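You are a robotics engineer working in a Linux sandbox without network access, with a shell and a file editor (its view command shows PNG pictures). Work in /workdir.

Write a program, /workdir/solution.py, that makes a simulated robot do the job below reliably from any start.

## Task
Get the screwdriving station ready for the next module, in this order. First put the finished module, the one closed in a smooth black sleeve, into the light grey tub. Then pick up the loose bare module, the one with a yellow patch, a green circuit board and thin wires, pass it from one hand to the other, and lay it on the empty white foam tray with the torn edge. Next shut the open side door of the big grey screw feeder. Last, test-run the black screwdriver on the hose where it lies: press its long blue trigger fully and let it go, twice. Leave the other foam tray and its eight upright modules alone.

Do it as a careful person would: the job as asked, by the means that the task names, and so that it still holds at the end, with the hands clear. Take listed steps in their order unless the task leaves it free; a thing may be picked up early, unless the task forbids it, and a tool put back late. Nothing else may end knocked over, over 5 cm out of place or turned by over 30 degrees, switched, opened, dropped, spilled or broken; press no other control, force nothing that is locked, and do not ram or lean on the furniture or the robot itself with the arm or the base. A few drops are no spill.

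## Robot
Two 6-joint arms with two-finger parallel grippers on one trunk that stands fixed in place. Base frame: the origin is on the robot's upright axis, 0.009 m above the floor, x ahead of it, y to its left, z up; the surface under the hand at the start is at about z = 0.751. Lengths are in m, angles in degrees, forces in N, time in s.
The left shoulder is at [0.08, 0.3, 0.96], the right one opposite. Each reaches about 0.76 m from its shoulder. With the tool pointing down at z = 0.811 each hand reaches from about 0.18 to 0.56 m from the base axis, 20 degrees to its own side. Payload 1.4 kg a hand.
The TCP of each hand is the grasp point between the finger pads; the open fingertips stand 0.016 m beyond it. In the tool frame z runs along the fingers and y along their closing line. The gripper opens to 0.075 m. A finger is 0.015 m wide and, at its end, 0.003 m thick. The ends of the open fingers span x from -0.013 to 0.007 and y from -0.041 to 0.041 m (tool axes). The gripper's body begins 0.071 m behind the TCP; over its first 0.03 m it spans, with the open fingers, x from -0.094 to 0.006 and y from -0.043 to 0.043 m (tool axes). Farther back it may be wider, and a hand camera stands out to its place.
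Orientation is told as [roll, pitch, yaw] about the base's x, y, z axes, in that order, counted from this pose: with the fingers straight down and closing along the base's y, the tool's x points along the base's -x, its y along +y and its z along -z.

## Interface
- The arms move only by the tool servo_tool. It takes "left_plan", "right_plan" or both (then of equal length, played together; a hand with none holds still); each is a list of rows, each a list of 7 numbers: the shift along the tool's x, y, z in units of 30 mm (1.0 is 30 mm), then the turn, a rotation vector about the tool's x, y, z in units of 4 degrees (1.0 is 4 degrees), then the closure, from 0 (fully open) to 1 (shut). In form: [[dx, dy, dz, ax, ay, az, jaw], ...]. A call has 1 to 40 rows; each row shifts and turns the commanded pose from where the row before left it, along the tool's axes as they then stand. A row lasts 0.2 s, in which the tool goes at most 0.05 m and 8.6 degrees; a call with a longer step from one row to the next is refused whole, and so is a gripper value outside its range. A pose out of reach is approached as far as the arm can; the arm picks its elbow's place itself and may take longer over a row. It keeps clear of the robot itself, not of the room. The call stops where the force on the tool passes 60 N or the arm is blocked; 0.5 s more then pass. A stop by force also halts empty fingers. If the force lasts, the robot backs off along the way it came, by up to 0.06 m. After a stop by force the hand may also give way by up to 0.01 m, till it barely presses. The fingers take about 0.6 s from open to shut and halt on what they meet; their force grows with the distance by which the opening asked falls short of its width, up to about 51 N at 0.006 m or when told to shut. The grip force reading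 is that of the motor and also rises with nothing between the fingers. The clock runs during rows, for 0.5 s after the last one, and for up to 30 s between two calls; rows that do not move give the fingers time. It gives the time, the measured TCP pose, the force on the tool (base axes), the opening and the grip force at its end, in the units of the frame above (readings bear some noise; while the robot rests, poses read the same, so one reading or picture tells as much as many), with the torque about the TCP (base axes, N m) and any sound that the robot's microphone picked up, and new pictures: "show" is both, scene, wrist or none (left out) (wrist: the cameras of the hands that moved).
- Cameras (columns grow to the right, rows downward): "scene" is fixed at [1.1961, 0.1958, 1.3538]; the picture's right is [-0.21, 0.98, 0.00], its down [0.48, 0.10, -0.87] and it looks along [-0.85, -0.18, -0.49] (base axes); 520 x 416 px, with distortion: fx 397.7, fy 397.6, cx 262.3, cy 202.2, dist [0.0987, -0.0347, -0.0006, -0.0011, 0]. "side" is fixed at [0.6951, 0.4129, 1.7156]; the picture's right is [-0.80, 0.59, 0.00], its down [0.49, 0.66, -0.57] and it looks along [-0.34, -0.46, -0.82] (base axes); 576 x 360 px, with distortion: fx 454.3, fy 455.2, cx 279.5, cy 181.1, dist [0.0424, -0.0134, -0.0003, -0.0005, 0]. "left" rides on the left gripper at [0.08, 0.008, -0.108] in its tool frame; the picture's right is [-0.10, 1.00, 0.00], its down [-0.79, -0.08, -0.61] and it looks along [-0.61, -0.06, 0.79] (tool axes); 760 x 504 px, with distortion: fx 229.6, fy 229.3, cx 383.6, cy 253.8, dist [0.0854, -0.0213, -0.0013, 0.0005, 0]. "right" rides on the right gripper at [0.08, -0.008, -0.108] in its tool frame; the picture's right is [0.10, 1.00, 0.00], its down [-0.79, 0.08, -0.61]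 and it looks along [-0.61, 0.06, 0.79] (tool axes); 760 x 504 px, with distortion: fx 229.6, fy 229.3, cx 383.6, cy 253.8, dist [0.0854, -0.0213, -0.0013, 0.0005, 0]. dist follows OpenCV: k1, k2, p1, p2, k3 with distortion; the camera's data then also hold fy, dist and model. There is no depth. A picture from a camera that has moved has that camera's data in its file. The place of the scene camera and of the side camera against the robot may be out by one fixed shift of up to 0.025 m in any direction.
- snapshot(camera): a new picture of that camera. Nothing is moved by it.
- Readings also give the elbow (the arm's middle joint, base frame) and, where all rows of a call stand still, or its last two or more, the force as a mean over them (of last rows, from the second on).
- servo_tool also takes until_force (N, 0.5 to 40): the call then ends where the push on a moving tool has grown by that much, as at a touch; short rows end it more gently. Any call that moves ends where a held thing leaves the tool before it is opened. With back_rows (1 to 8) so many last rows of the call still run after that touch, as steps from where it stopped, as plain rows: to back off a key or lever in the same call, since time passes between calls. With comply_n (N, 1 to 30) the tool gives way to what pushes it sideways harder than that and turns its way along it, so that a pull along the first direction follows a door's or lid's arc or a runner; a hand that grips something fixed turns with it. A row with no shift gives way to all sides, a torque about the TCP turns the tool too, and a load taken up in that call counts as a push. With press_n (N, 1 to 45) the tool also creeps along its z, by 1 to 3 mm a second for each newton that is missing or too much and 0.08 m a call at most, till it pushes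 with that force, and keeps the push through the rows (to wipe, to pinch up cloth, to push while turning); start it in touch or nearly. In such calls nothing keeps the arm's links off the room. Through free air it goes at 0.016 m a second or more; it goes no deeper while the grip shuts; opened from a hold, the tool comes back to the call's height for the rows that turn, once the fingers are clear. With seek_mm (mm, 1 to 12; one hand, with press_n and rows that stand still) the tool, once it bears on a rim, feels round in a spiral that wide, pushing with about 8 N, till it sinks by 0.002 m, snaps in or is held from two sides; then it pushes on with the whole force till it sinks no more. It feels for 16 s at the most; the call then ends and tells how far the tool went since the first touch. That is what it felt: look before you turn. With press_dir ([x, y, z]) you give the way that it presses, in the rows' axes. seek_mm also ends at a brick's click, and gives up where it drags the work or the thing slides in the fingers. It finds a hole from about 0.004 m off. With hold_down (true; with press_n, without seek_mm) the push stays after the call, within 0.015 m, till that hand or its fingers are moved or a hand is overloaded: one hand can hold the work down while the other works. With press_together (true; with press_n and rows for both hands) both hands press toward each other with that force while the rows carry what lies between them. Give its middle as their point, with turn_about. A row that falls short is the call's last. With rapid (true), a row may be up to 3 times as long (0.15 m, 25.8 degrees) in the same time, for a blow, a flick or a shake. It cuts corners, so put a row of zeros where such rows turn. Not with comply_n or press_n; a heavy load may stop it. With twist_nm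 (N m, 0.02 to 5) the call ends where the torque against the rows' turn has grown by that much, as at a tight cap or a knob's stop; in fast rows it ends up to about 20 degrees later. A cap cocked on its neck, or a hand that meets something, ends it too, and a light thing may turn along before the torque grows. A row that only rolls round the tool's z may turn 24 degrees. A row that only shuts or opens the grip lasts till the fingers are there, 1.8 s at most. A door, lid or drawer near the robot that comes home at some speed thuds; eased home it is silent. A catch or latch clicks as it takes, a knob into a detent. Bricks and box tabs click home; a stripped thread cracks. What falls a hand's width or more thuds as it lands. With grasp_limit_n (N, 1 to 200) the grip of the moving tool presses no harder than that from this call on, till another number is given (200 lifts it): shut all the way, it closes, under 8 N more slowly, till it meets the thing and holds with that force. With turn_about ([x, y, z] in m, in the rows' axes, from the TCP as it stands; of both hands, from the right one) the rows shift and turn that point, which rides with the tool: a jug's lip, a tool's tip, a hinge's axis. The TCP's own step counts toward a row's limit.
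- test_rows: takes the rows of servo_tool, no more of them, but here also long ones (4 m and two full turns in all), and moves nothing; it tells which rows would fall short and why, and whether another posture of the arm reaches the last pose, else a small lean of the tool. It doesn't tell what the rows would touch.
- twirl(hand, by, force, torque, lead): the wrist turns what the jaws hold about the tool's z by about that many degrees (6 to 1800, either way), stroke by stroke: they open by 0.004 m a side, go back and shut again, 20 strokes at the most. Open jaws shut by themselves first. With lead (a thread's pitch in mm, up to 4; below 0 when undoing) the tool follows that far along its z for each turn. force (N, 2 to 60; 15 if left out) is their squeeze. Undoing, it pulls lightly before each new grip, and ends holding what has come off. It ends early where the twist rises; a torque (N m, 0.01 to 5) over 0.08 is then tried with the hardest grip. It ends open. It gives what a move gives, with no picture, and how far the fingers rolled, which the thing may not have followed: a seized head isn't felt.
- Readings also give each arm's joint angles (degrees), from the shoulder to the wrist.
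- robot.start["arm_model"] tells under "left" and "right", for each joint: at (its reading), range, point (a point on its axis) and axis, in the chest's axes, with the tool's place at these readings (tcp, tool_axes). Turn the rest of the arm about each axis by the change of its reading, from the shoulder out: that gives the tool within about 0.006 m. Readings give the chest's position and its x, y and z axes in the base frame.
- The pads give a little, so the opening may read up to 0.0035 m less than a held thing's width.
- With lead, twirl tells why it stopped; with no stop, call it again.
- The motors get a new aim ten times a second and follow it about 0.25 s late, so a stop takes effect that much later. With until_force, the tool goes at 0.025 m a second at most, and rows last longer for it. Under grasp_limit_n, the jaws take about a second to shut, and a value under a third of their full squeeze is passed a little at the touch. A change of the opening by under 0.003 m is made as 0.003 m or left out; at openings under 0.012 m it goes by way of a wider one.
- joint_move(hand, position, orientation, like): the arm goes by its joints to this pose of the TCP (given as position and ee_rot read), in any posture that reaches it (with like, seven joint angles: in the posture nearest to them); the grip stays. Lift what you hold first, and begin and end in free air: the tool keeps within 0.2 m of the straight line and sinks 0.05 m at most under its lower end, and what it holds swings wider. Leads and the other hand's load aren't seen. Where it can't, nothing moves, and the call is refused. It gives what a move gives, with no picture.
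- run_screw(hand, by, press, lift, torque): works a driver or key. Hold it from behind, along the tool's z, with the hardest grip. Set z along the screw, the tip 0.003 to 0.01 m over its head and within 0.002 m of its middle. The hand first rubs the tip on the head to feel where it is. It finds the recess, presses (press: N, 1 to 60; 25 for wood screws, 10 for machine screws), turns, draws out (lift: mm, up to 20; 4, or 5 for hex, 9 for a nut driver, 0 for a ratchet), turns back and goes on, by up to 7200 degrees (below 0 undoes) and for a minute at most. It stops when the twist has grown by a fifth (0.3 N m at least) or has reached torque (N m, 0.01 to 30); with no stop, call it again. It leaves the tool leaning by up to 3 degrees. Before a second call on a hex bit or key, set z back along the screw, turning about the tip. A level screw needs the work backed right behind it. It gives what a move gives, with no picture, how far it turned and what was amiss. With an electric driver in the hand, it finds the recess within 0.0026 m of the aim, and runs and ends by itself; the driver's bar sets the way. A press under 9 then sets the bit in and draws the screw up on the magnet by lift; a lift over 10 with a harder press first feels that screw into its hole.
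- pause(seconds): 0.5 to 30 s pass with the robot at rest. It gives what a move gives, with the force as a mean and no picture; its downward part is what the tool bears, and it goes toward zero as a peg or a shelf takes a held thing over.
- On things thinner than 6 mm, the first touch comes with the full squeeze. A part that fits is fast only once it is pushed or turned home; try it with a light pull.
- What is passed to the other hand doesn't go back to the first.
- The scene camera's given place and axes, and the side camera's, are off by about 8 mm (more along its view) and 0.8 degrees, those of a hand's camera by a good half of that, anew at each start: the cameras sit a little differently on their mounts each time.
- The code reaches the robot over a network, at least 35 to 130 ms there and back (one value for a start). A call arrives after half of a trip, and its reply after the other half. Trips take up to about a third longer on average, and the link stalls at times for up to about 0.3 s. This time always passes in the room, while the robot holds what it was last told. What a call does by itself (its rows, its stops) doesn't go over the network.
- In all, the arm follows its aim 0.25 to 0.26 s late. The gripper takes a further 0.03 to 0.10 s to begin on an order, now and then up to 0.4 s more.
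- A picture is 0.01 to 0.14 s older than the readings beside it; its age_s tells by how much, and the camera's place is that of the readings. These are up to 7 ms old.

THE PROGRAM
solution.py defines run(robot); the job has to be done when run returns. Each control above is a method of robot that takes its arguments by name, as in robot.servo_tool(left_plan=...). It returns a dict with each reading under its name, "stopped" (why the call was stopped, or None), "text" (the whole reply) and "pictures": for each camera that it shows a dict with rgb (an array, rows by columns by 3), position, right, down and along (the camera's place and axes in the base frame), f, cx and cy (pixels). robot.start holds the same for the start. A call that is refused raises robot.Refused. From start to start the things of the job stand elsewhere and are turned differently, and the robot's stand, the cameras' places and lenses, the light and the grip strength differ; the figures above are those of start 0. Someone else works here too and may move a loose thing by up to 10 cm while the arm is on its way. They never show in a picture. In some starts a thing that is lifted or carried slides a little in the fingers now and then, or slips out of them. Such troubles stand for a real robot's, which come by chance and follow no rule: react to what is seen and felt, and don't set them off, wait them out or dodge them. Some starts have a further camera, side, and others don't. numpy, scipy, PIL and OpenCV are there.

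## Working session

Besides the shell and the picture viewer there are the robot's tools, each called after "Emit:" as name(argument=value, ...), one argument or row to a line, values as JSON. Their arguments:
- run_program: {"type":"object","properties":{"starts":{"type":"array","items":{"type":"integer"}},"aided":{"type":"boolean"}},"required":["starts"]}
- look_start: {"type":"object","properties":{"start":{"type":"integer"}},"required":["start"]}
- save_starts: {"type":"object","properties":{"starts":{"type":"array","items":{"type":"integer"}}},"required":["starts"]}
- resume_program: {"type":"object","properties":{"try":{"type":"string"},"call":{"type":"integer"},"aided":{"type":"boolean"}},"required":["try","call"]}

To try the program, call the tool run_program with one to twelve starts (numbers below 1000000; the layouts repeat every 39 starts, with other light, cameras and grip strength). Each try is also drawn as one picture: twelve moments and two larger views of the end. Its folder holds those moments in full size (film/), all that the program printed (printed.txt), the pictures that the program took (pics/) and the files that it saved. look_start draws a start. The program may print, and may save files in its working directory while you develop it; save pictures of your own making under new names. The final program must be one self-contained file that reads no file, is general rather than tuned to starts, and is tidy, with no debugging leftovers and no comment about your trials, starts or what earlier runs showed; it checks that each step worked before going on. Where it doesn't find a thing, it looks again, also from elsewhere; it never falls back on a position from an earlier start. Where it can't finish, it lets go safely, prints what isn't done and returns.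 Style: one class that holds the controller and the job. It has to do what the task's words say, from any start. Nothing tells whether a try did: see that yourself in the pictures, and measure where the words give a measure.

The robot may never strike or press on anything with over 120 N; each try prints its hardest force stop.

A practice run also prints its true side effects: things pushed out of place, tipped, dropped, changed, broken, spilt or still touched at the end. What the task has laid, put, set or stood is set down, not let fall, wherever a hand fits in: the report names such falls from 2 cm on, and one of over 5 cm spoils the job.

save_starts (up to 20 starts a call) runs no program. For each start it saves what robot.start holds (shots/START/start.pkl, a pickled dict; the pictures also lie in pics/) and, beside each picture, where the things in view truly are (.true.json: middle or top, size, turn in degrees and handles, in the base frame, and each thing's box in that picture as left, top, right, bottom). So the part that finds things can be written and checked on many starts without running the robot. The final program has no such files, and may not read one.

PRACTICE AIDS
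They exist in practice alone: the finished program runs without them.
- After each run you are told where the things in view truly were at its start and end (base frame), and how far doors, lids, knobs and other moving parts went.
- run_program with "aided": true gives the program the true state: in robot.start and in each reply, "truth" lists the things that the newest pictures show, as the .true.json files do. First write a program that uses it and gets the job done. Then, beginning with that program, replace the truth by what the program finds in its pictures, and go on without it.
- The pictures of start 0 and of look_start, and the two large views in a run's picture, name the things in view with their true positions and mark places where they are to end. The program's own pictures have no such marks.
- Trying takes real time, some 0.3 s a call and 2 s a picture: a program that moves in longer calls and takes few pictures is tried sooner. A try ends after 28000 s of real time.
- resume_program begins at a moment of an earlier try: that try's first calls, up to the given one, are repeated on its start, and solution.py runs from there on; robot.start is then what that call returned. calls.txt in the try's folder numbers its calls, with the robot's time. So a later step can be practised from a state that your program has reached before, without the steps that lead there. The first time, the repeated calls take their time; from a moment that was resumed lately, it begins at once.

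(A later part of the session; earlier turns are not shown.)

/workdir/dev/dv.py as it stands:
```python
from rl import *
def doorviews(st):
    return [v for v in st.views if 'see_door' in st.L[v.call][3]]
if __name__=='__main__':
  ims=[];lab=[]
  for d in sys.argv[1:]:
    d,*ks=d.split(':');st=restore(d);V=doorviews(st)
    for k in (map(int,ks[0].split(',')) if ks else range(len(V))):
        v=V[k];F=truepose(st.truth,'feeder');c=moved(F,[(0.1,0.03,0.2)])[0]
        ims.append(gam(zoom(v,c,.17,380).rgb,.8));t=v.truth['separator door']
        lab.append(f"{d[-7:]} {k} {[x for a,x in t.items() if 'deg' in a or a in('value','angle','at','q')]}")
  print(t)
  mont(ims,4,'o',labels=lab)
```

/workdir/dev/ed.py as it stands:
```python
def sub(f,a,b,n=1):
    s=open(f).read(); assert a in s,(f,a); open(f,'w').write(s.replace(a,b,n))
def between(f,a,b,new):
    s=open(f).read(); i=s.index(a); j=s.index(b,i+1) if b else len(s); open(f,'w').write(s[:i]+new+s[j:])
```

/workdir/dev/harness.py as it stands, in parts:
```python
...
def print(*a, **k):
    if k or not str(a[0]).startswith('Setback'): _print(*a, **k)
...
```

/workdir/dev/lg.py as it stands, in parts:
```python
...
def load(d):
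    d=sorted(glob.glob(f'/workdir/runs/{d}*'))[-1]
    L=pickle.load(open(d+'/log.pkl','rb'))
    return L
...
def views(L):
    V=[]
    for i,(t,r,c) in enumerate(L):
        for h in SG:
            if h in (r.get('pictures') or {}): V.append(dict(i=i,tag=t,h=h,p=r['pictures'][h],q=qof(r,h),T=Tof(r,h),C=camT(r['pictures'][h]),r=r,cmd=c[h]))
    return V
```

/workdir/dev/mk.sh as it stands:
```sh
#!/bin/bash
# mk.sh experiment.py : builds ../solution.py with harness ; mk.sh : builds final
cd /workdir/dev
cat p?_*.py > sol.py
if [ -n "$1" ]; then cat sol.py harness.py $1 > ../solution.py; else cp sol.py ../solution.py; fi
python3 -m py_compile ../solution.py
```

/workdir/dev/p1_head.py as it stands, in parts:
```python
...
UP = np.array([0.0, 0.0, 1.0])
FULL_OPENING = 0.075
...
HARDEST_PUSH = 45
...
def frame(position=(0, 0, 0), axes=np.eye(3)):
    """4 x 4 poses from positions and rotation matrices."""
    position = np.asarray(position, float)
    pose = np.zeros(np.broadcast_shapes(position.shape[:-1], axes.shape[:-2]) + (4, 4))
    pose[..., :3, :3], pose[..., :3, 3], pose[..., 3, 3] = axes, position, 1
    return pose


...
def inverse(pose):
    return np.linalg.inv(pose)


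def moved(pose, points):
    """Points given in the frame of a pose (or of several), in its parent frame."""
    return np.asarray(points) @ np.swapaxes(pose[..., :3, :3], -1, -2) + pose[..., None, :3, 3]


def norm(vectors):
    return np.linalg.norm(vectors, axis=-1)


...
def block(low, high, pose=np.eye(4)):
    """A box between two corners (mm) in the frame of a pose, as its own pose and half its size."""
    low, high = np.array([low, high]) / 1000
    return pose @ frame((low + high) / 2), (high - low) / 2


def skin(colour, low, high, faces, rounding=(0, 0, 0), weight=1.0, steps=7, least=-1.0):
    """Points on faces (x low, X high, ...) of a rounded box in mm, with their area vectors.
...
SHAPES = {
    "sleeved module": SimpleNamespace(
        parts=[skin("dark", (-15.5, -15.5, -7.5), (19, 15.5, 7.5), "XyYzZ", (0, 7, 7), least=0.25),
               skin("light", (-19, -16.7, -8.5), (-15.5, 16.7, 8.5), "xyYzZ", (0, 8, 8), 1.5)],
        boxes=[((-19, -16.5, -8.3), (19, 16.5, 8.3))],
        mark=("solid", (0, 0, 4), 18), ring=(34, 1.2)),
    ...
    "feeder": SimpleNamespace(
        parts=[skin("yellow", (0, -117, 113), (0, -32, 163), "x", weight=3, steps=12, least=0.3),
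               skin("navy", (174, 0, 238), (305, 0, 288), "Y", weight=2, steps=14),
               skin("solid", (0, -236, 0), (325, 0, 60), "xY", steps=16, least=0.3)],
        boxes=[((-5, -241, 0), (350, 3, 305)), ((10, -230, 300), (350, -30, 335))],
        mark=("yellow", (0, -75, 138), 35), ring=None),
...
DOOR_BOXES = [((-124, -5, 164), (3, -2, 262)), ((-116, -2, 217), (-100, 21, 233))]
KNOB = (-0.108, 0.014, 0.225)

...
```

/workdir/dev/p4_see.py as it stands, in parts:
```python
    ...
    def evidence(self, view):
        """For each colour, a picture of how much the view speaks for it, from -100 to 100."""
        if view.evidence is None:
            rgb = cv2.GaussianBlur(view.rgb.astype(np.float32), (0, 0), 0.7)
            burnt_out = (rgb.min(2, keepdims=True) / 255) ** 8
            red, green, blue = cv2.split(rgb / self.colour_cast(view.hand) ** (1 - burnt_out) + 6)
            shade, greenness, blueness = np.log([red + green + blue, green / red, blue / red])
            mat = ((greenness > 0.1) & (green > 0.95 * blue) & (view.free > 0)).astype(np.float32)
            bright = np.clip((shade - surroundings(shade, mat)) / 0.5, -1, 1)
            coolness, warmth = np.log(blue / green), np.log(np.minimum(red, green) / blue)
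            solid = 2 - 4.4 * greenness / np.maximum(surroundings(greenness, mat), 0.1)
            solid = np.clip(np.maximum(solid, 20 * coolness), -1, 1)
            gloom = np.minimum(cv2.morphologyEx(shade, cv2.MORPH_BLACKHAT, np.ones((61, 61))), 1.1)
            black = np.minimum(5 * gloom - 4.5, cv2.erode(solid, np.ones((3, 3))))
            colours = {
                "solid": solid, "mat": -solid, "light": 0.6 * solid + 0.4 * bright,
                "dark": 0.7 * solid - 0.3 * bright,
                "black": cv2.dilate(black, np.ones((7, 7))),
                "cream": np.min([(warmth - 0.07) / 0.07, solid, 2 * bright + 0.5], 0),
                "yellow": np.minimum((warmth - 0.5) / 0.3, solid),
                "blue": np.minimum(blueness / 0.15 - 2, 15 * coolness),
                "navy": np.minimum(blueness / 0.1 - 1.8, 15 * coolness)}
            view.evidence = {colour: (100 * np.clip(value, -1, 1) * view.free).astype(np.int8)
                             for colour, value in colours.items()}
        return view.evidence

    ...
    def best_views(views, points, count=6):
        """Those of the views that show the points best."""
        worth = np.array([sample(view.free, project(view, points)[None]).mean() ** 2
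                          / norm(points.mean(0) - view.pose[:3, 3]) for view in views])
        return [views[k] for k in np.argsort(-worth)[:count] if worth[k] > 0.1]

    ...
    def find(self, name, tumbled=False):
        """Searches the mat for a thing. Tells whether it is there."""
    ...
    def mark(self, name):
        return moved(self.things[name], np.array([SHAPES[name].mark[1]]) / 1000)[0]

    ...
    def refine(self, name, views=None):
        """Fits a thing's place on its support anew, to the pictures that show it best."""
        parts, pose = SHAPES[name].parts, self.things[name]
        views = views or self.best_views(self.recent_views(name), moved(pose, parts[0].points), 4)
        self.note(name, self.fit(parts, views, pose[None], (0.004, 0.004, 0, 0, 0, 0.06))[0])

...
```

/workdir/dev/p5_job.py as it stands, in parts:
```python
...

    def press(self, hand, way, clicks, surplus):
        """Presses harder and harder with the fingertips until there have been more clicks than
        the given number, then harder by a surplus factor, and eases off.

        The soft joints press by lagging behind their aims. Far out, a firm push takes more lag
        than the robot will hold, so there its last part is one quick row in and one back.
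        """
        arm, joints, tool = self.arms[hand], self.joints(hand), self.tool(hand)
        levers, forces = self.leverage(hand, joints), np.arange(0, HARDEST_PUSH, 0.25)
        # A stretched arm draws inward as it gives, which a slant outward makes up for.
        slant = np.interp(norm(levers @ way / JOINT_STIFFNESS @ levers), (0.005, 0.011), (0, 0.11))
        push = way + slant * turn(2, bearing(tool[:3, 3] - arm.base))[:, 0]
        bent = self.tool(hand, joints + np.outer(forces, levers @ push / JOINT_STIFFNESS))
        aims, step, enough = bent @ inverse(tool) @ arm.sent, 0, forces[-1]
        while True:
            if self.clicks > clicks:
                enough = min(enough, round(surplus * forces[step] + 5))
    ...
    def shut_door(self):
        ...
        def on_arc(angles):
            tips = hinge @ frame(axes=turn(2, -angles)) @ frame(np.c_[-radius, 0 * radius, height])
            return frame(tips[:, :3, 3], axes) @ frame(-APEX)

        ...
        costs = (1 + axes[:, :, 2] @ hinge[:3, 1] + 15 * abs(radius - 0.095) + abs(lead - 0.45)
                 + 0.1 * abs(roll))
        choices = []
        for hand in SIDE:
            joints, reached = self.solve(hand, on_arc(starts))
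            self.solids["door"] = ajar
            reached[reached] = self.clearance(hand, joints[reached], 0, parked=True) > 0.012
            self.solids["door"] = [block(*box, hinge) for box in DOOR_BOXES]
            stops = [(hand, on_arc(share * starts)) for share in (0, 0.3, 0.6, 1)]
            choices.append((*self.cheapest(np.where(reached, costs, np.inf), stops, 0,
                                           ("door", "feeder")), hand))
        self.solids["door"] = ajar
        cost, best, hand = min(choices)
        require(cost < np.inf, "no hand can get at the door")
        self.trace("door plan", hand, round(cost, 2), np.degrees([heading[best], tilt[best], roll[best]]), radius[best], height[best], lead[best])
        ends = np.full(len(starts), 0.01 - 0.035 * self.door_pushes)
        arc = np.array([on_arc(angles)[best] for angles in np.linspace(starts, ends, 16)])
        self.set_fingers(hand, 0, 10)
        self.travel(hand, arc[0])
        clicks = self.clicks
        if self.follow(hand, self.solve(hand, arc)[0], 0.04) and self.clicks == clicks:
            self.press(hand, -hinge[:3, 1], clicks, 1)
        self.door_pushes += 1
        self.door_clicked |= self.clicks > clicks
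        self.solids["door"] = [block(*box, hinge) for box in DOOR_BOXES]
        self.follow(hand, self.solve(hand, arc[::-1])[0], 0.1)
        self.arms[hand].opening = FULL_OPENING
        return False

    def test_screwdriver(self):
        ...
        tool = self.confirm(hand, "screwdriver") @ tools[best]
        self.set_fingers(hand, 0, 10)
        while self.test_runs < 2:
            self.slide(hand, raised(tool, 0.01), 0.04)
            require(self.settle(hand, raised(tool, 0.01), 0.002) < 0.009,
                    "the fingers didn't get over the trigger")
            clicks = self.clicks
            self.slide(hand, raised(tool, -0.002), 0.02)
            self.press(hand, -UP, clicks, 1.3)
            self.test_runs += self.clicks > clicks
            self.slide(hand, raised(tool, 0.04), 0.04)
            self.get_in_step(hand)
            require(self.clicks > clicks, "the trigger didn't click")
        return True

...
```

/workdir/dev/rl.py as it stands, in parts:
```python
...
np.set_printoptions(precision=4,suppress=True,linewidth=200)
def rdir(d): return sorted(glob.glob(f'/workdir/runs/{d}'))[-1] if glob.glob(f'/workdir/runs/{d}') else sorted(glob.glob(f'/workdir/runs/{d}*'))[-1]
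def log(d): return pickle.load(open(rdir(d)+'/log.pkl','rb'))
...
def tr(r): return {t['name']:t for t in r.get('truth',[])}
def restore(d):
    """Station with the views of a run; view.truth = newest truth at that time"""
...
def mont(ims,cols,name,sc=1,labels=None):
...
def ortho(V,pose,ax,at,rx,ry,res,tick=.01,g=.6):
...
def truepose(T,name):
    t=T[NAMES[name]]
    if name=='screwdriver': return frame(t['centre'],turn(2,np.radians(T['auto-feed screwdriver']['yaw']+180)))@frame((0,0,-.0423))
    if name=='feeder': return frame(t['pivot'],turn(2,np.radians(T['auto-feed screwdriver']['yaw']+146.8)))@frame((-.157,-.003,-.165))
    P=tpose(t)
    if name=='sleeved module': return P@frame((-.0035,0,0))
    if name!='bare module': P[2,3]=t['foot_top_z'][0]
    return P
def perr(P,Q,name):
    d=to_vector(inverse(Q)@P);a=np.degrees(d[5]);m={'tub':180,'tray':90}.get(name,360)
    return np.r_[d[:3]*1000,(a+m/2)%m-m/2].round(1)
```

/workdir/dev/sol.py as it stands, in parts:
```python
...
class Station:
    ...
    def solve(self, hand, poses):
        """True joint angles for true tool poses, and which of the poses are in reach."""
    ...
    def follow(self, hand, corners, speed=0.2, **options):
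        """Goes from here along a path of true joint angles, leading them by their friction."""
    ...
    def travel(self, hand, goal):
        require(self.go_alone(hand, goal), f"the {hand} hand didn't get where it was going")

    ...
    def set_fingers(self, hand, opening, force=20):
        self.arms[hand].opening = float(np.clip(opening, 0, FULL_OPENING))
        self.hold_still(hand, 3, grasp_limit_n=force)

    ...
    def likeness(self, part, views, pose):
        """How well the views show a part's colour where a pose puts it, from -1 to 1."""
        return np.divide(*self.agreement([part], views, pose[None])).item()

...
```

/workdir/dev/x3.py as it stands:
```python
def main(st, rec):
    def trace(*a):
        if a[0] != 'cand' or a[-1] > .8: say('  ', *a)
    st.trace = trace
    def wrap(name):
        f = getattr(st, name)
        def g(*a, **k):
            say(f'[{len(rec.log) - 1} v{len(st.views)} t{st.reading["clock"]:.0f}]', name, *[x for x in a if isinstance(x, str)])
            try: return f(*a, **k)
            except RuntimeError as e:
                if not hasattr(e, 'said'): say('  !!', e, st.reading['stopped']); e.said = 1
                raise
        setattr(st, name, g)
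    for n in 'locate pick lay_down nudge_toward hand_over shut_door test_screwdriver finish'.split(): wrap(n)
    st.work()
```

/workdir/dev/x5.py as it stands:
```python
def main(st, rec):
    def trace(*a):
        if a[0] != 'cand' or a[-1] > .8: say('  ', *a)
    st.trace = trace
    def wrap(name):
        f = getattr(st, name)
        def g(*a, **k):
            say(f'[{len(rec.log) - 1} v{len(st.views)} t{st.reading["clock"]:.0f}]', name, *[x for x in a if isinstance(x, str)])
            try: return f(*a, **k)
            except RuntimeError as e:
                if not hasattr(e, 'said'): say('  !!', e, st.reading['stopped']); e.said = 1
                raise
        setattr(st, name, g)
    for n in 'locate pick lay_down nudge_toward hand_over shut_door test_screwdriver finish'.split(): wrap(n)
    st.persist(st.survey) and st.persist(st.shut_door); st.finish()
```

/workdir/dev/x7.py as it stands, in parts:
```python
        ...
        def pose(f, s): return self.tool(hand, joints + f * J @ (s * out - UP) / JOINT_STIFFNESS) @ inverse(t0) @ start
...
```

```bash
cd /workdir/dev; python3 rev.py '024*' | cut -c1-600; grep -h door ../runs/024*/say.txt | cut -c1-200; python3 dv.py 024_start18 024_start10 024_start35
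```

```text
== 024_start10
   door 40/0.73,42/0.78,7/1.23
   60:attempt>shut_door l F32 | 60:attempt>shut_door ['click']
== 024_start18
   door 47/0.86,4/1.09
   36:locate>look_at l F16 | 46:attempt>shut_door l F24 | 46:attempt>shut_door ['click']
== 024_start2
   door 42/1.21,5/1.16
   54:attempt>shut_door ['click']
== 024_start35
   door 44/0.78,45/0.96,8/1.06
   44:shut_door>see_door>look_at l F17 | 48:attempt>shut_door l STOP stopped in row 17 (left hand): the force on the to | 48:attempt>shut_door ['click'] | 49:attempt>shut_door l STOP stopped in row 4 (left hand): the force on the too
[51 v20 t99] shut_door
   door 40.0 -0.01 -0.004 0.7341311 [0.  0.  0.  0.  0.  0.  0.  0.2 0.7 0.7 0.  0.  0.  0.  0.  0.  0.  0.  0.  0.  0.  0.  0. ]
   door 42.0 -0.01 -0.004 0.78493094 [0.  0.  0.  0.3 0.5 0.5 0.1 0.3 0.7 0.8 0.  0.  0.  0.  0.  0.  0.  0.  0.  0.  0.  0.  0. ]
   door plan left 0.55 [-90.  90. -90.] 0.095 0.19 0.45
[61 v23 t138] shut_door
   door 7.0 0.006 0.0 1.2259068 [0.3 1.1 1.2 0.5 0.  0.  0.  0.  0.  0.  0.  0.  0.  0.  0.  0.  0.  0.  0.  0.  0.  0.  0. ]
[39 v16 t64] shut_door
   door 47.0 -0.01 -0.002 0.85769606 [0.  0.  0.  0.  0.  0.  0.  0.  0.3 0.7 0.9 0.  0.  0.  0.  0.  0.  0.  0.  0.  0.  0.  0. ]
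   door plan left 0.22 [-70.  90.   0.] 0.095 0.25 0.45
[47 v18 t98] shut_door
   door 4.0 -0.002 -0.002 1.0862455 [0.8 1.1 1.  0.1 0.  0.  0.  0.  0.  0.  0.  0.  0.  0.  0.  0.  0.  0.  0.  0.  0.  0.  0. ]
[46 v18 t81] shut_door
   door 42.0 0.004 -0.002 1.2065759 [0.  0.  0.  0.  0.  0.  0.  0.8 1.1 1.2 0.8 0.3 0.  0.  0.  0.  0.  0.  0.  0.  0.  0.  0. ]
   door plan left 0.18 [-80.  90.   0.] 0.095 0.25 0.45
[55 v20 t121] shut_door
   door 5.0 -0.006 -0.002 1.1634657 [1.  1.2 1.1 0.4 0.  0.  0.  0.  0.  0.  0.  0.  0.  0.  0.  0.  0.  0.  0.  0.  0.  0.  0. ]
[39 v16 t65] shut_door
   door 44.0 -0.01 -0.002 0.77983 [0.  0.  0.  0.3 0.4 0.3 0.2 0.3 0.7 0.8 0.1 0.  0.  0.  0.  0.  0.  0.  0.  0.  0.  0.  0. ]
   door 45.0 -0.006 -0.002 0.9552312 [0.  0.  0.  0.1 0.4 0.3 0.2 0.4 0.9 1.  1.  0.  0.  0.  0.  0.  0.  0.  0.  0.  0.  0.  0. ]
   door plan left 0.51 [-90.  90. -90.] 0.095 0.19 0.45
[49 v19 t99] shut_door
   door 8.0 0.002 -0.002 1.0554566 [0.8 1.  1.1 0.8 0.5 0.1 0.1 0.  0.  0.  0.  0.  0.  0.  0.  0.  0.  0.  0.  0.  0.  0.  0. ]
{'name': 'separator door', 'centre': [0.823, 0.074, 0.973], 'handles': [[0.782, 0.05, 0.984]], 'moves': 'turns', 'axis': [0.0, 0.0, -1.0], 'pivot': [0.863, 0.122, 0.924], 'now': 0.0, 'shut_open': [0.0, 110.0]}
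```

View /workdir/v/o.png

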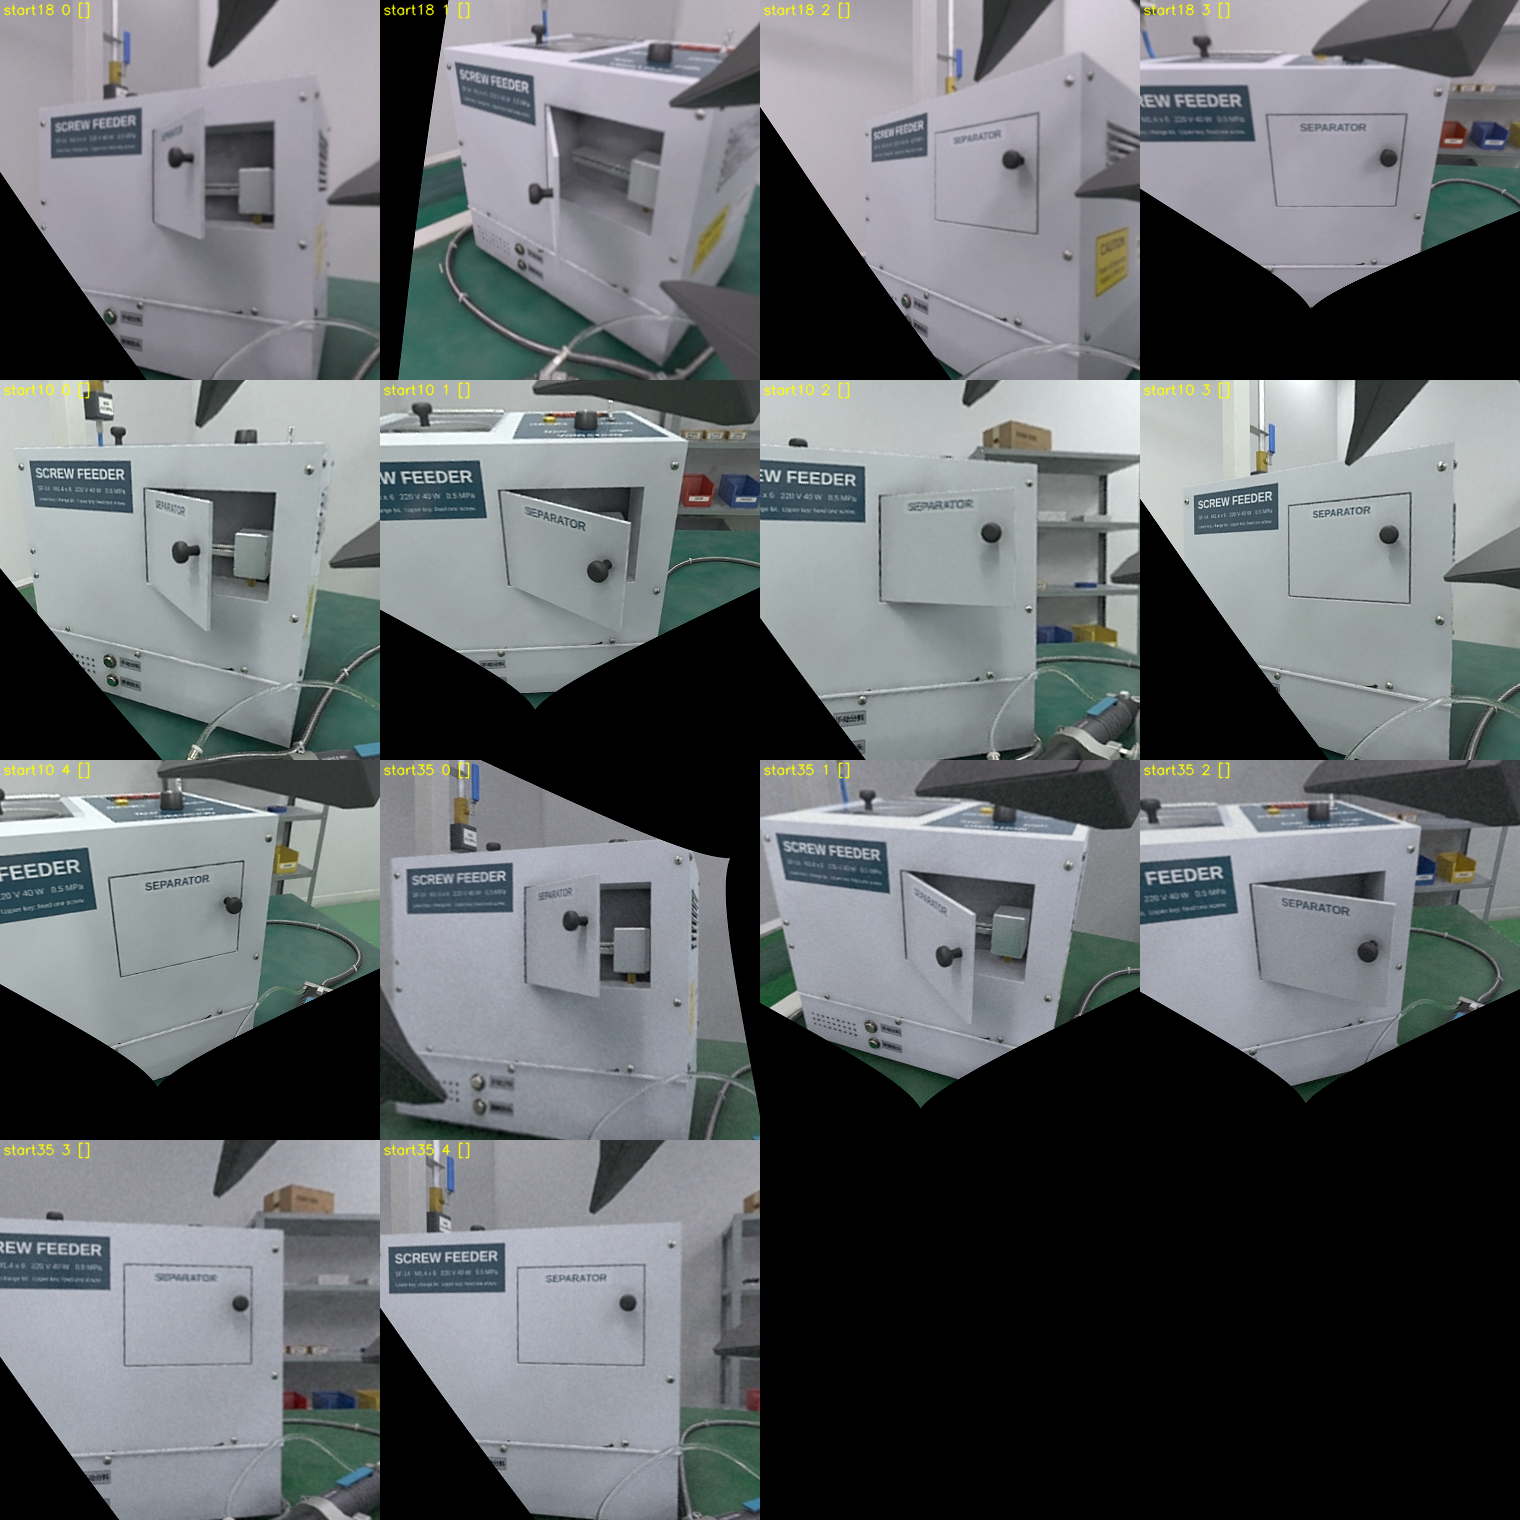

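```bash
cd /workdir/dev; python3 - <<'EOF'
from rl import *
from dv import doorviews
L=log('024_start35')
for i in (47,48,49,50):
    n,r,kw,s=L[i];print(i,n,len(kw.get('left_plan',[])),r['stopped'],r['left_force'],r['left_torque'],r['left_joint angles'],r['left_position'],[t['now'] for t in r.get('truth',[]) if t['name']=='separator door'])
print(L[48][1]['text'][:500])
ims=[]
for d in ('024_start18','024_start10','024_start35','024_start2'):
    st=restore(d);V=doorviews(st)[-2:];F=st.things['feeder']
    print(d,'feeder err',perr(F,truepose(st.truth,'feeder'),'feeder'),'driver err (feeder axes)',((st.things['screwdriver'][:3,3]-truepose(st.truth,'screwdriver')[:3,3])@F[:3,:3]*1000).round(1))
    for y in (0,.02): ims.append(ortho(V,F,1,y,(-.01,.33),(.14,.31),.0005,.02,.9))
mont(ims,2,'o')
EOF
```

```text
47 servo_tool 10 None [-11.1, 1.4, 4.1] [-0.08, 0.04, 0.02] [8.6, 62.8, 0.0, 71.5, -45.7, 60.8, -90.5] [0.7582, 0.151, 0.9587] [40.0]
48 servo_tool 17 stopped in row 17 (left hand): the force on the tool passed its limit at 60 N (the readings are from after the stop); the commanded pose is now the measured one [-5.5, 2.9, -1.0] [0.0, -0.04, -0.14] [16.8, 77.9, 0.0, 41.0, -32.5, 65.2, -90.5] [0.7834, 0.0509, 0.9648] [-0.0]
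49 servo_tool 10 stopped in row 4 (left hand): the force on the tool passed its limit at 60 N (the readings are from after the stop); the commanded pose is now the measured one [-13.1, 5.0, -0.1] [-0.02, 0.01, -0.05] [16.7, 77.6, 0.0, 41.2, -31.7, 64.9, -90.8] [0.7833, 0.051, 0.9646] [-0.0]
50 servo_tool 11 None [7.2, -0.6, -1.7] [-0.01, -0.14, 0.08] [-3.1, 25.8, 0.0, 109.6, -32.2, 49.3, -60.3] [0.6273, 0.251, 0.9931] [0.0]
clock: 97.7
left_position: [0.7834, 0.0509, 0.9648]
left_ee_rot: [93.2, 2.0, -131.5]
left_force: [-5.5, 2.9, -1.0]
left_torque: [0.0, -0.04, -0.14]
left_width: 0.0004
left_grip_force: 0.0
left_joint angles: [16.8, 77.9, 0.0, 41.0, -32.5, 65.2, -90.5]
left_elbow: [0.326, 0.2199, 1.0148]
right_position: [0.2134, -0.4738, 0.9795]
right_ee_rot: [-2.2, 1.7, -50.2]
right_force: [-0.2, -0.6, 0.2]
right_torque: [0.0, -0.02, -0.01]
right_width: 0.0749
right_grip_force: 0.1
right_joint angles: [-47.5, 2.4
024_start18 feeder err [ -3.6 -13.3  -0.7   1. ] driver err (feeder axes) [-6.  -0.3 -1.4]
024_start10 feeder err [  2.  -15.9   3.9   4.4] driver err (feeder axes) [-1.8  7.2  4.3]
024_start35 feeder err [ -0.4 -17.2  -0.    3. ] driver err (feeder axes) [-2.1  3.9  0.3]
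024_start2 feeder err [ -5.  -11.5  -2.7  -1.4] driver err (feeder axes) [-6.5  0.6 -1.7]
```

View /workdir/v/o.png

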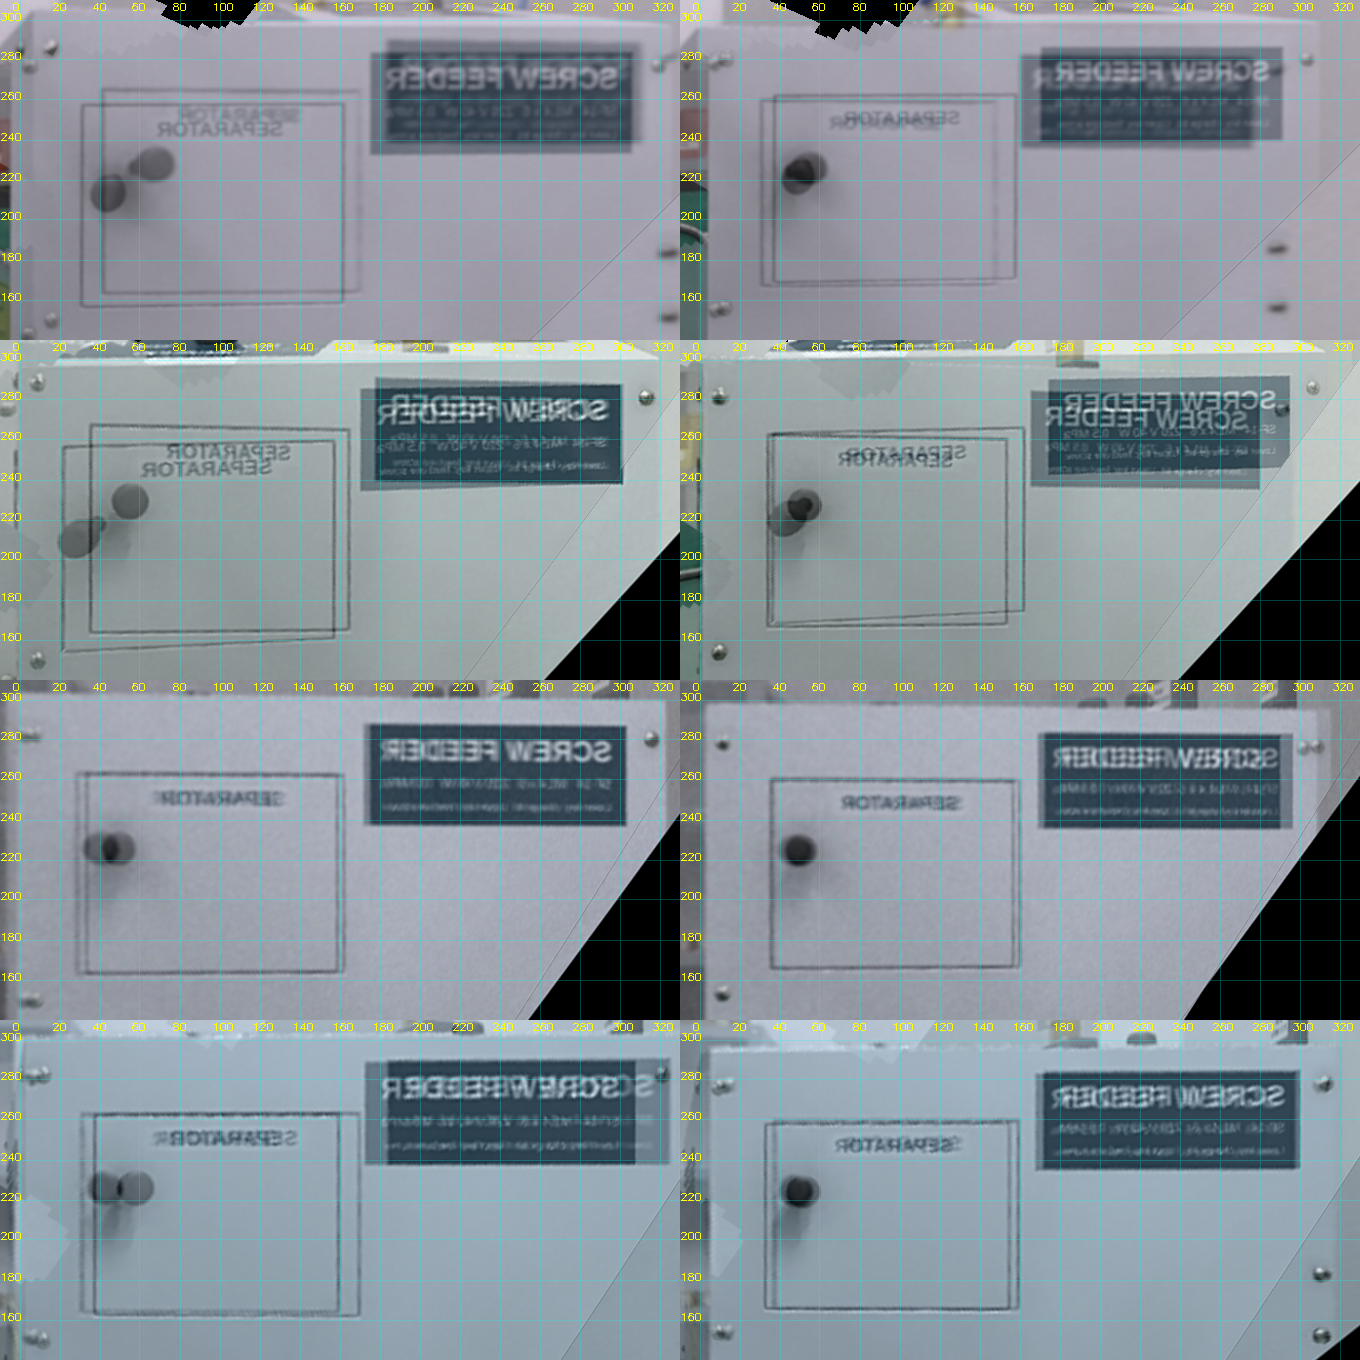

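```bash
cd /workdir/dev; cat > e.py <<'EOF'
from ed import *
sub('p1_head.py','''               skin("solid", (0, -236, 0), (325, 0, 60), "xY", steps=16, least=0.3)],
''','''               skin("solid", (0, -236, 0), (325, 0, 60), "xY", steps=16, least=0.3),
               skin("not yellow", (0, -129, 113), (0, -117, 163), "x", weight=3),
               skin("not yellow", (0, -32, 113), (0, -20, 163), "x", weight=3),
               skin("not navy", (162, 0, 238), (174, 0, 288), "Y", weight=2),
               skin("not navy", (305, 0, 238), (317, 0, 288), "Y", weight=2),
               skin("not navy", (174, 0, 226), (305, 0, 238), "Y", weight=2, steps=12),
               skin("not navy", (174, 0, 288), (305, 0, 298), "Y", weight=2, steps=12)],
''')
sub('p4_see.py','''            view.evidence = {colour:''','''            colours.update({f"not {colour}": -colours[colour] for colour in ("yellow", "navy")})
            view.evidence = {colour:''')
EOF
python3 e.py; ./mk.sh x5.py
cat > d3.py <<'EOF'
from rl import *
from dv import doorviews
for pat in sys.argv[1:]:
 for D in sorted(glob.glob('/workdir/runs/'+pat)):
    st=restore(os.path.basename(D));V=doorviews(st);T=truepose(st.truth,'feeder');g=frame(st.things['screwdriver'][:3,3]-truepose(st.truth,'screwdriver')[:3,3]);T=g@T
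    e=lambda: perr(st.things['feeder']@frame((.06,0,0)),T@frame((.06,0,0)),'feeder')[[0,1,3]]
    allv=st.views;st.views=allv[:14];st.find('feeder');o=[e()];st.views=allv
    for W in (V[:2],V[-2:]):
        k=[id(v) for v in allv].index(id(W[0]));front=st.best_views(allv[:k],st.mark('feeder')[None],3)
        st.refine('feeder',W+front);o.append(e());st.refine('feeder',W+front);o.append(e())
    print(os.path.basename(D),*o)
EOF
python3 d3.py '024*'
```

```text
024_start10 [  4.2 -18.4   4.4] [  2.5 -18.5   4.5] [  2.4 -18.5   4.5] [ -1.9 -17.7   5.5] [ -1.9 -17.9   5.5]
024_start18 [10.4 -9.1 -0.4] [ 8.2 -8.  -0.1] [ 7.5 -7.7 -0. ] [ 6.1 -6.8  0.1] [ 5.7 -7.1  0.3]
024_start2 [  1.5 -13.7  -1.4] [ 3.5 -3.4  1.3] [ 3.6 -1.9  0.9] [ -0.7 -10.6   2.4] [ -0.6 -14.4   3.3]
024_start35 [ 3.  -2.3  1.1] [ 5.6 -6.4 -0.1] [ 6.2 -9.7  0.5] [ -0.9 -15.9   3.2] [ -0.7 -18.8   4.2]
```

```bash
cd /workdir/dev; python3 - <<'EOF'
from rl import *
from dv import doorviews
ims=[]
for d in ('024_start18','024_start10','024_start35','024_start2'):
    st=restore(d);V=doorviews(st);T=truepose(st.truth,'feeder');g=frame(st.things['screwdriver'][:3,3]-truepose(st.truth,'screwdriver')[:3,3]);T=g@T
    print(d,T[2,3]-st.bench);T[2,3]=st.bench
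    front=st.best_views(st.views[:16],st.mark('feeder')[None],3)
    print(moved(inverse(T),[v.pose[:3,3] for v in front+V]).round(2).tolist())
    ims.append(ortho(V[-2:],T,1,0,(-.04,.35),(-.02,.32),.001,.04,.9))
    ims.append(ortho(front,T,0,0,(-.3,.09),(-.02,.32),.001,.04,.9))
    ims.append(ortho(front+V,T,2,0,(-.06,.33),(-.27,.07),.001,.04,.9))
    for P in (T,st.things['feeder']): print(np.round([st.likeness(p,V[-2:]+front,P) for p in SHAPES['feeder'].parts],2))
mont(ims,3,'o')
EOF
```

```text
024_start18 -0.0016035193064213304
[[-0.33, 0.15, 0.25], [-0.24, 0.36, 0.35], [-0.19, 0.56, 0.24], [-0.02, 0.31, 0.2], [-0.07, 0.24, 0.35], [-0.08, 0.21, 0.21], [0.11, 0.25, 0.32]]
[ 0.51  0.32  0.74  1.   -0.14  1.    1.    0.75  1.  ]
[ 0.44  0.33  0.86  1.   -0.81  1.    0.84  0.64  0.97]
024_start10 -0.0005338004043914379
[[-0.28, 0.41, 0.26], [-0.08, 0.55, 0.26], [-0.44, 0.34, 0.36], [-0.01, 0.29, 0.29], [0.12, 0.3, 0.35], [0.21, 0.38, 0.21], [0.0, 0.24, 0.2], [0.21, 0.27, 0.35]]
[0.57 0.79 0.78 1.   0.52 1.   0.99 0.99 1.  ]
[ 0.73  0.74  0.93  0.94 -0.86  0.67  1.    0.86  0.87]
024_start35 0.00046271353396254433
[[-0.36, 0.36, 0.25], [-0.16, 0.51, 0.25], [-0.52, 0.28, 0.36], [-0.02, 0.39, 0.21], [-0.0, 0.29, 0.35], [0.19, 0.3, 0.35], [0.16, 0.38, 0.21], [0.05, 0.33, 0.21]]
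[0.61 0.59 0.79 1.   0.86 0.86 1.   0.92 1.  ]
[ 0.52  0.67  0.95  1.   -0.86  0.83  1.    0.97  0.99]
024_start2 0.0009136195130926561
[[-0.28, 0.38, 0.25], [-0.36, 0.38, 0.22], [-0.43, 0.29, 0.35], [0.06, 0.32, 0.28], [0.18, 0.29, 0.35], [-0.01, 0.24, 0.2], [0.17, 0.39, 0.2]]
[0.63 0.46 0.73 1.   0.62 0.92 1.   0.69 1.  ]
[ 0.35  0.62  0.81  1.   -0.67  0.88  0.01  0.97  0.71]
```

View /workdir/v/o.png

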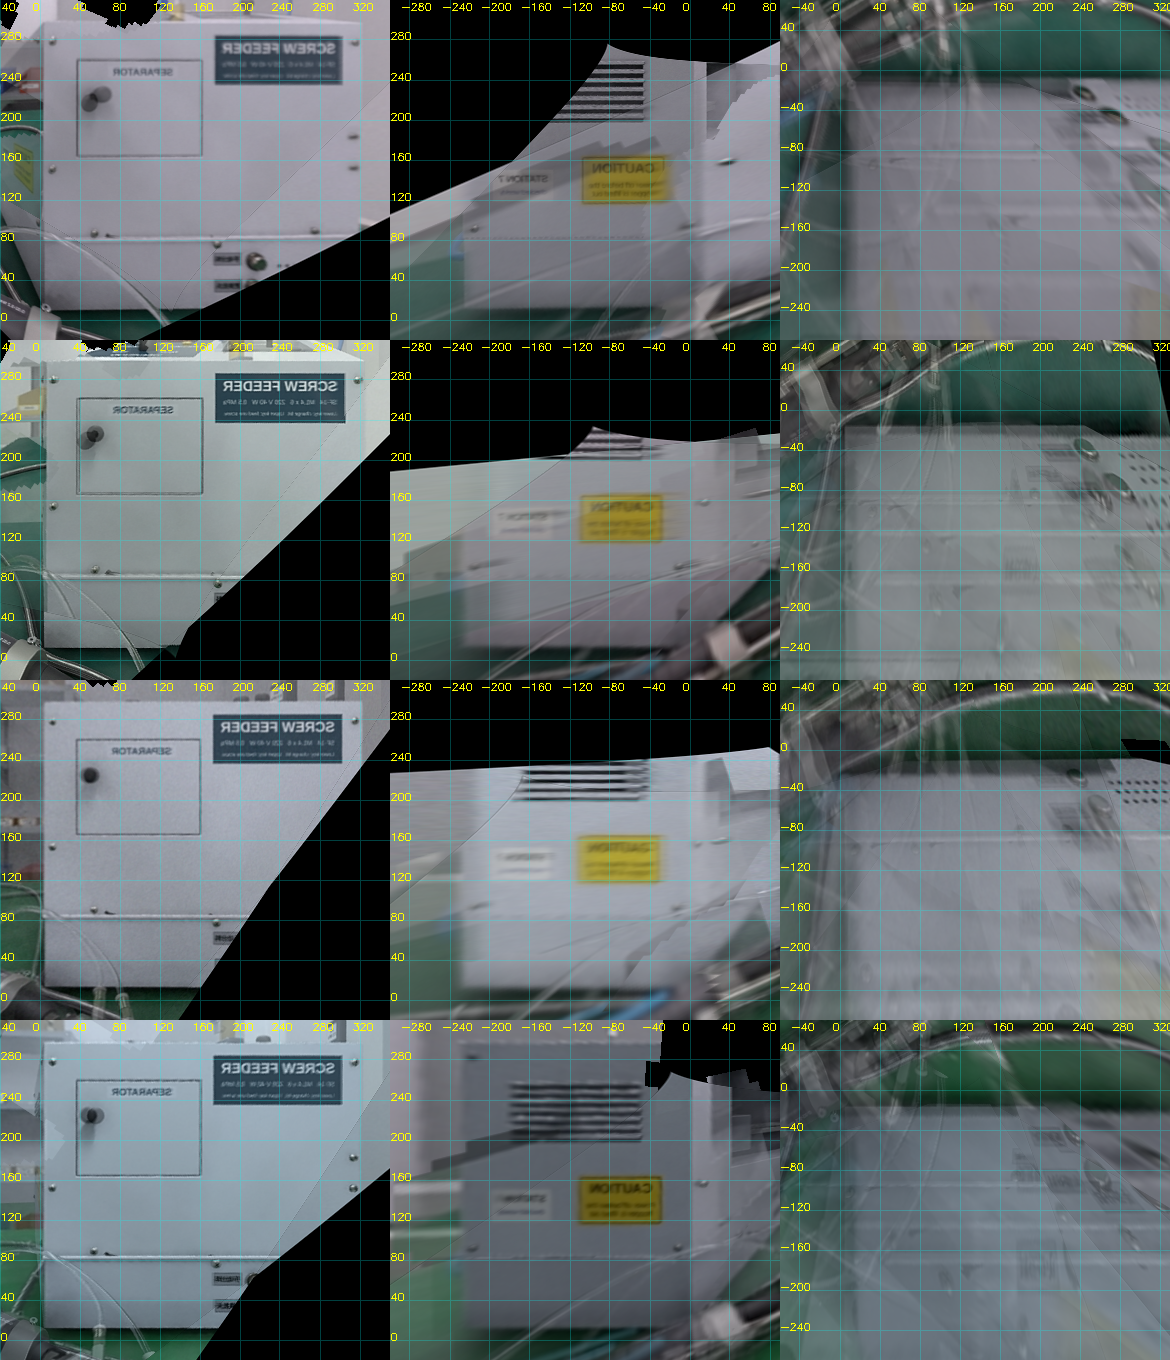

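```bash
cd /workdir/dev; cat > e.py <<'EOF'
from ed import *
between('p1_head.py','''        parts=[skin("yellow", (0, -117, 113)''','''        boxes=[((-5, -241''','''        parts=[skin("yellow", (3, -113, 117), (3, -31, 163), "x", weight=3, steps=12, least=0.3),
               skin("navy", (174, 0, 237), (302, 0, 285), "Y", weight=2, steps=20),
               skin("solid", (3, -228, 20), (318, 0, 70), "xY", steps=16, least=0.3),
               skin("not yellow", (3, -125, 117), (3, -113, 163), "x", weight=3),
               skin("not yellow", (3, -31, 117), (3, -19, 163), "x", weight=3),
               skin("not navy", (162, 0, 237), (174, 0, 285), "Y", weight=2),
               skin("not navy", (302, 0, 237), (314, 0, 285), "Y", weight=2),
               skin("not navy", (174, 0, 227), (302, 0, 237), "Y", weight=2, steps=12),
               skin("not navy", (174, 0, 285), (302, 0, 295), "Y", weight=2, steps=12)],
''')
sub('p1_head.py','KNOB = (-0.108, 0.014, 0.225)','KNOB = (-0.107, 0.011, 0.224)')
EOF
python3 e.py; ./mk.sh x5.py; python3 d3.py '024*' '023*'
```

```text
024_start10 [  4.2 -18.4   4.4] [  1.8 -12.8   3.1] [ 0.8 -9.4  2.3] [-0.1 -8.9  2.9] [-0.1 -8.9  2.9]
024_start18 [ 0.4  2.2 -0.8] [ 0.3  2.  -0.6] [ 0.3  2.  -0.6] [-1.   2.8 -0.3] [-1.3  2.5 -0.2]
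024_start2 [  1.5 -13.7  -1.4] [-2.2 -2.   0.9] [-2.1  0.3  0.1] [-2.2 -2.1  0.8] [-2.2 -2.3  0.9]
024_start35 [-0.5 -3.   0.1] [-2.7  0.   1.2] [-3.   0.4  1.2] [-3.7  0.7  2. ] [-3.9  0.5  2.2]
023_start13 [-1.2  2.5 -1.9] [-2.4  3.4 -0.8] [-2.4  3.4 -0.8] [-1.1  2.6 -0.7] [-1.   2.7 -0.6]
023_start14 [-2.3  1.3 -2.3] [-4.4  2.5 -1.6] [-4.7  2.6 -1.5] [-5.2  3.4 -0.6] [-5.2  3.4 -0.6]
023_start15 [-0.5 -0.5 -2.7] [-2.7  2.5 -0.1] [-2.9  2.6 -0. ] [-5.9  5.6 -0.6] [-5.9  5.7 -0.7]
023_start16 [ 1.6  0.5 -3.1] [-1.3  0.9  0.5] [-1.4  1.   0.5] [-2.5  2.   0.9] [-2.6  2.1  1. ]
023_start17 [-3.5  2.6 -2.4] [-4.3  3.6 -0.9] [-4.5  3.8 -0.9] [-5.3  4.3 -0.5] [-5.3  4.2 -0.5]
023_start18 [18.5 27.1 -0.8] [17.1 26.7  0.1] [17.1 26.7  0.1] [11.8 11.7  2.1] [6.6 4.3 3.4]
023_start21 [-1.9  2.9 -0.7] [-3.8  4.7  0.8] [-4.2  5.2  0.7] [-5.2  3.9  1.1] [-5.1  4.   1.3]
023_start23 [-0.6  3.5 -1.4] [-1.6  4.3  0.1] [-1.8  4.3  0.2] [-3.   5.   0.2] [-3.   5.   0.2]
```

```bash
cd /workdir/dev; python3 - <<'EOF'
from rl import *
for D in sorted(glob.glob('/workdir/runs/0[12]*')):
    if not os.path.exists(D+'/log.pkl'): continue
    L=pickle.load(open(D+'/log.pkl','rb'));o=[];p0=None
    for i,(n,r,kw,s) in enumerate(L):
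        if 'shut_door' in s and 'press' in s:
            h='left' if 'left_plan' in kw else 'right';t=tr(r).get('separator door')
            if t and p0 is None: p0=np.array(t['pivot'])
            o.append('%.0fN%s%s'%(norm(r[h+'_force']),':%.1f/%.0f'%(t['now'],1000*norm(t['pivot']-p0)) if t else '','*' if 'click' in r['text'] else ''))
    if o: print(os.path.basename(D),*o[:16])
EOF
```

```text
012_start2 7N:-0.0/0 15N:-0.0/0 18N:-0.0/0 17N:-0.0/0 23N:-0.0/0 23N:-0.0/0 26N:-0.0/0 24N:-0.0/0 16N:-0.0/0 15N:-0.0/0 19N:-0.0/0 29N:-0.0/0 39N:-0.0/0 30N:-0.0/0 30N:-0.0/0 22N:-0.0/0
013_start5 6N:-0.0/0* 6N:-0.0/0 10N:0.0/0
021_start41 4N:-0.0/0* 6N:-0.0/0 7N:-0.0/0
023_start16 6N:-0.0/0* 16N:0.0/0
023_start17 5N:-0.0/0* 5N:-0.0/0 6N:-0.0/0 1N:0.0/0
023_start18 14N:44.1/0 17N:44.1/0 10N:44.1/0 15N:44.1/0 17N:44.1/0 19N:44.1/0 22N:44.3/2 24N:44.6/5 27N:44.8/8 20N:45.4/13 5N:46.9/13 19N:91.7/13 27N:91.7/13 20N:91.7/13 27N:91.7/13 23N:91.6/15
```

```bash
cd /workdir/dev
cat > e.py <<'EOF'
from ed import *
sub('p5_job.py','def press(self, hand, way, clicks, surplus):','def press(self, hand, way, clicks, surplus, most):')
sub('p5_job.py','''        """Presses harder and harder with the fingertips until there have been more clicks than
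        the given number, then harder by a surplus factor, and eases off.
''','''        """Presses ever harder with the fingertips, up to the most force, until there have been
        more clicks than the given number; then harder by a surplus factor, and eases off.
''')
sub('p5_job.py','np.arange(0, HARDEST_PUSH, 0.25)','np.arange(0, most, 0.25)')
sub('p5_job.py','self.press(hand, -UP, clicks, 1.3)','self.press(hand, -UP, clicks, 1.3, HARDEST_PUSH)')
between('p5_job.py','''        ends = np.full(len(starts), 0.01 - 0.035''','''        self.arms[hand].opening = FULL_OPENING
        return False''','''        swing = [*np.linspace(starts[best], 0.1, 14), 0.07, 0.04, 0.01, -0.02, -0.05]
        arc = np.array([on_arc(np.full(len(starts), angle))[best] for angle in swing])
        self.set_fingers(hand, 0, 10)
        self.travel(hand, arc[0])
        clicks, path = self.clicks, self.solve(hand, arc)[0]
        for stretch in np.split(path, range(14, len(path))):
            if not self.follow(hand, stretch, 0.04) or self.clicks > clicks:
                break
        else:
            self.press(hand, -hinge[:3, 1], clicks, 1, 14 + 8 * self.door_pushes)
        self.door_pushes += 1
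        self.door_clicked |= self.clicks > clicks
        self.solids["door"] = [block(*box, hinge) for box in DOOR_BOXES]
        self.follow(hand, path[12::-1], 0.1)
''')
sub('p5_job.py','for share in (0, 0.3, 0.6, 1)]','for share in (-0.04, 0.3, 0.6, 1)]')
EOF
python3 e.py; ./mk.sh x3.py; echo ok
```

```text
ok
```

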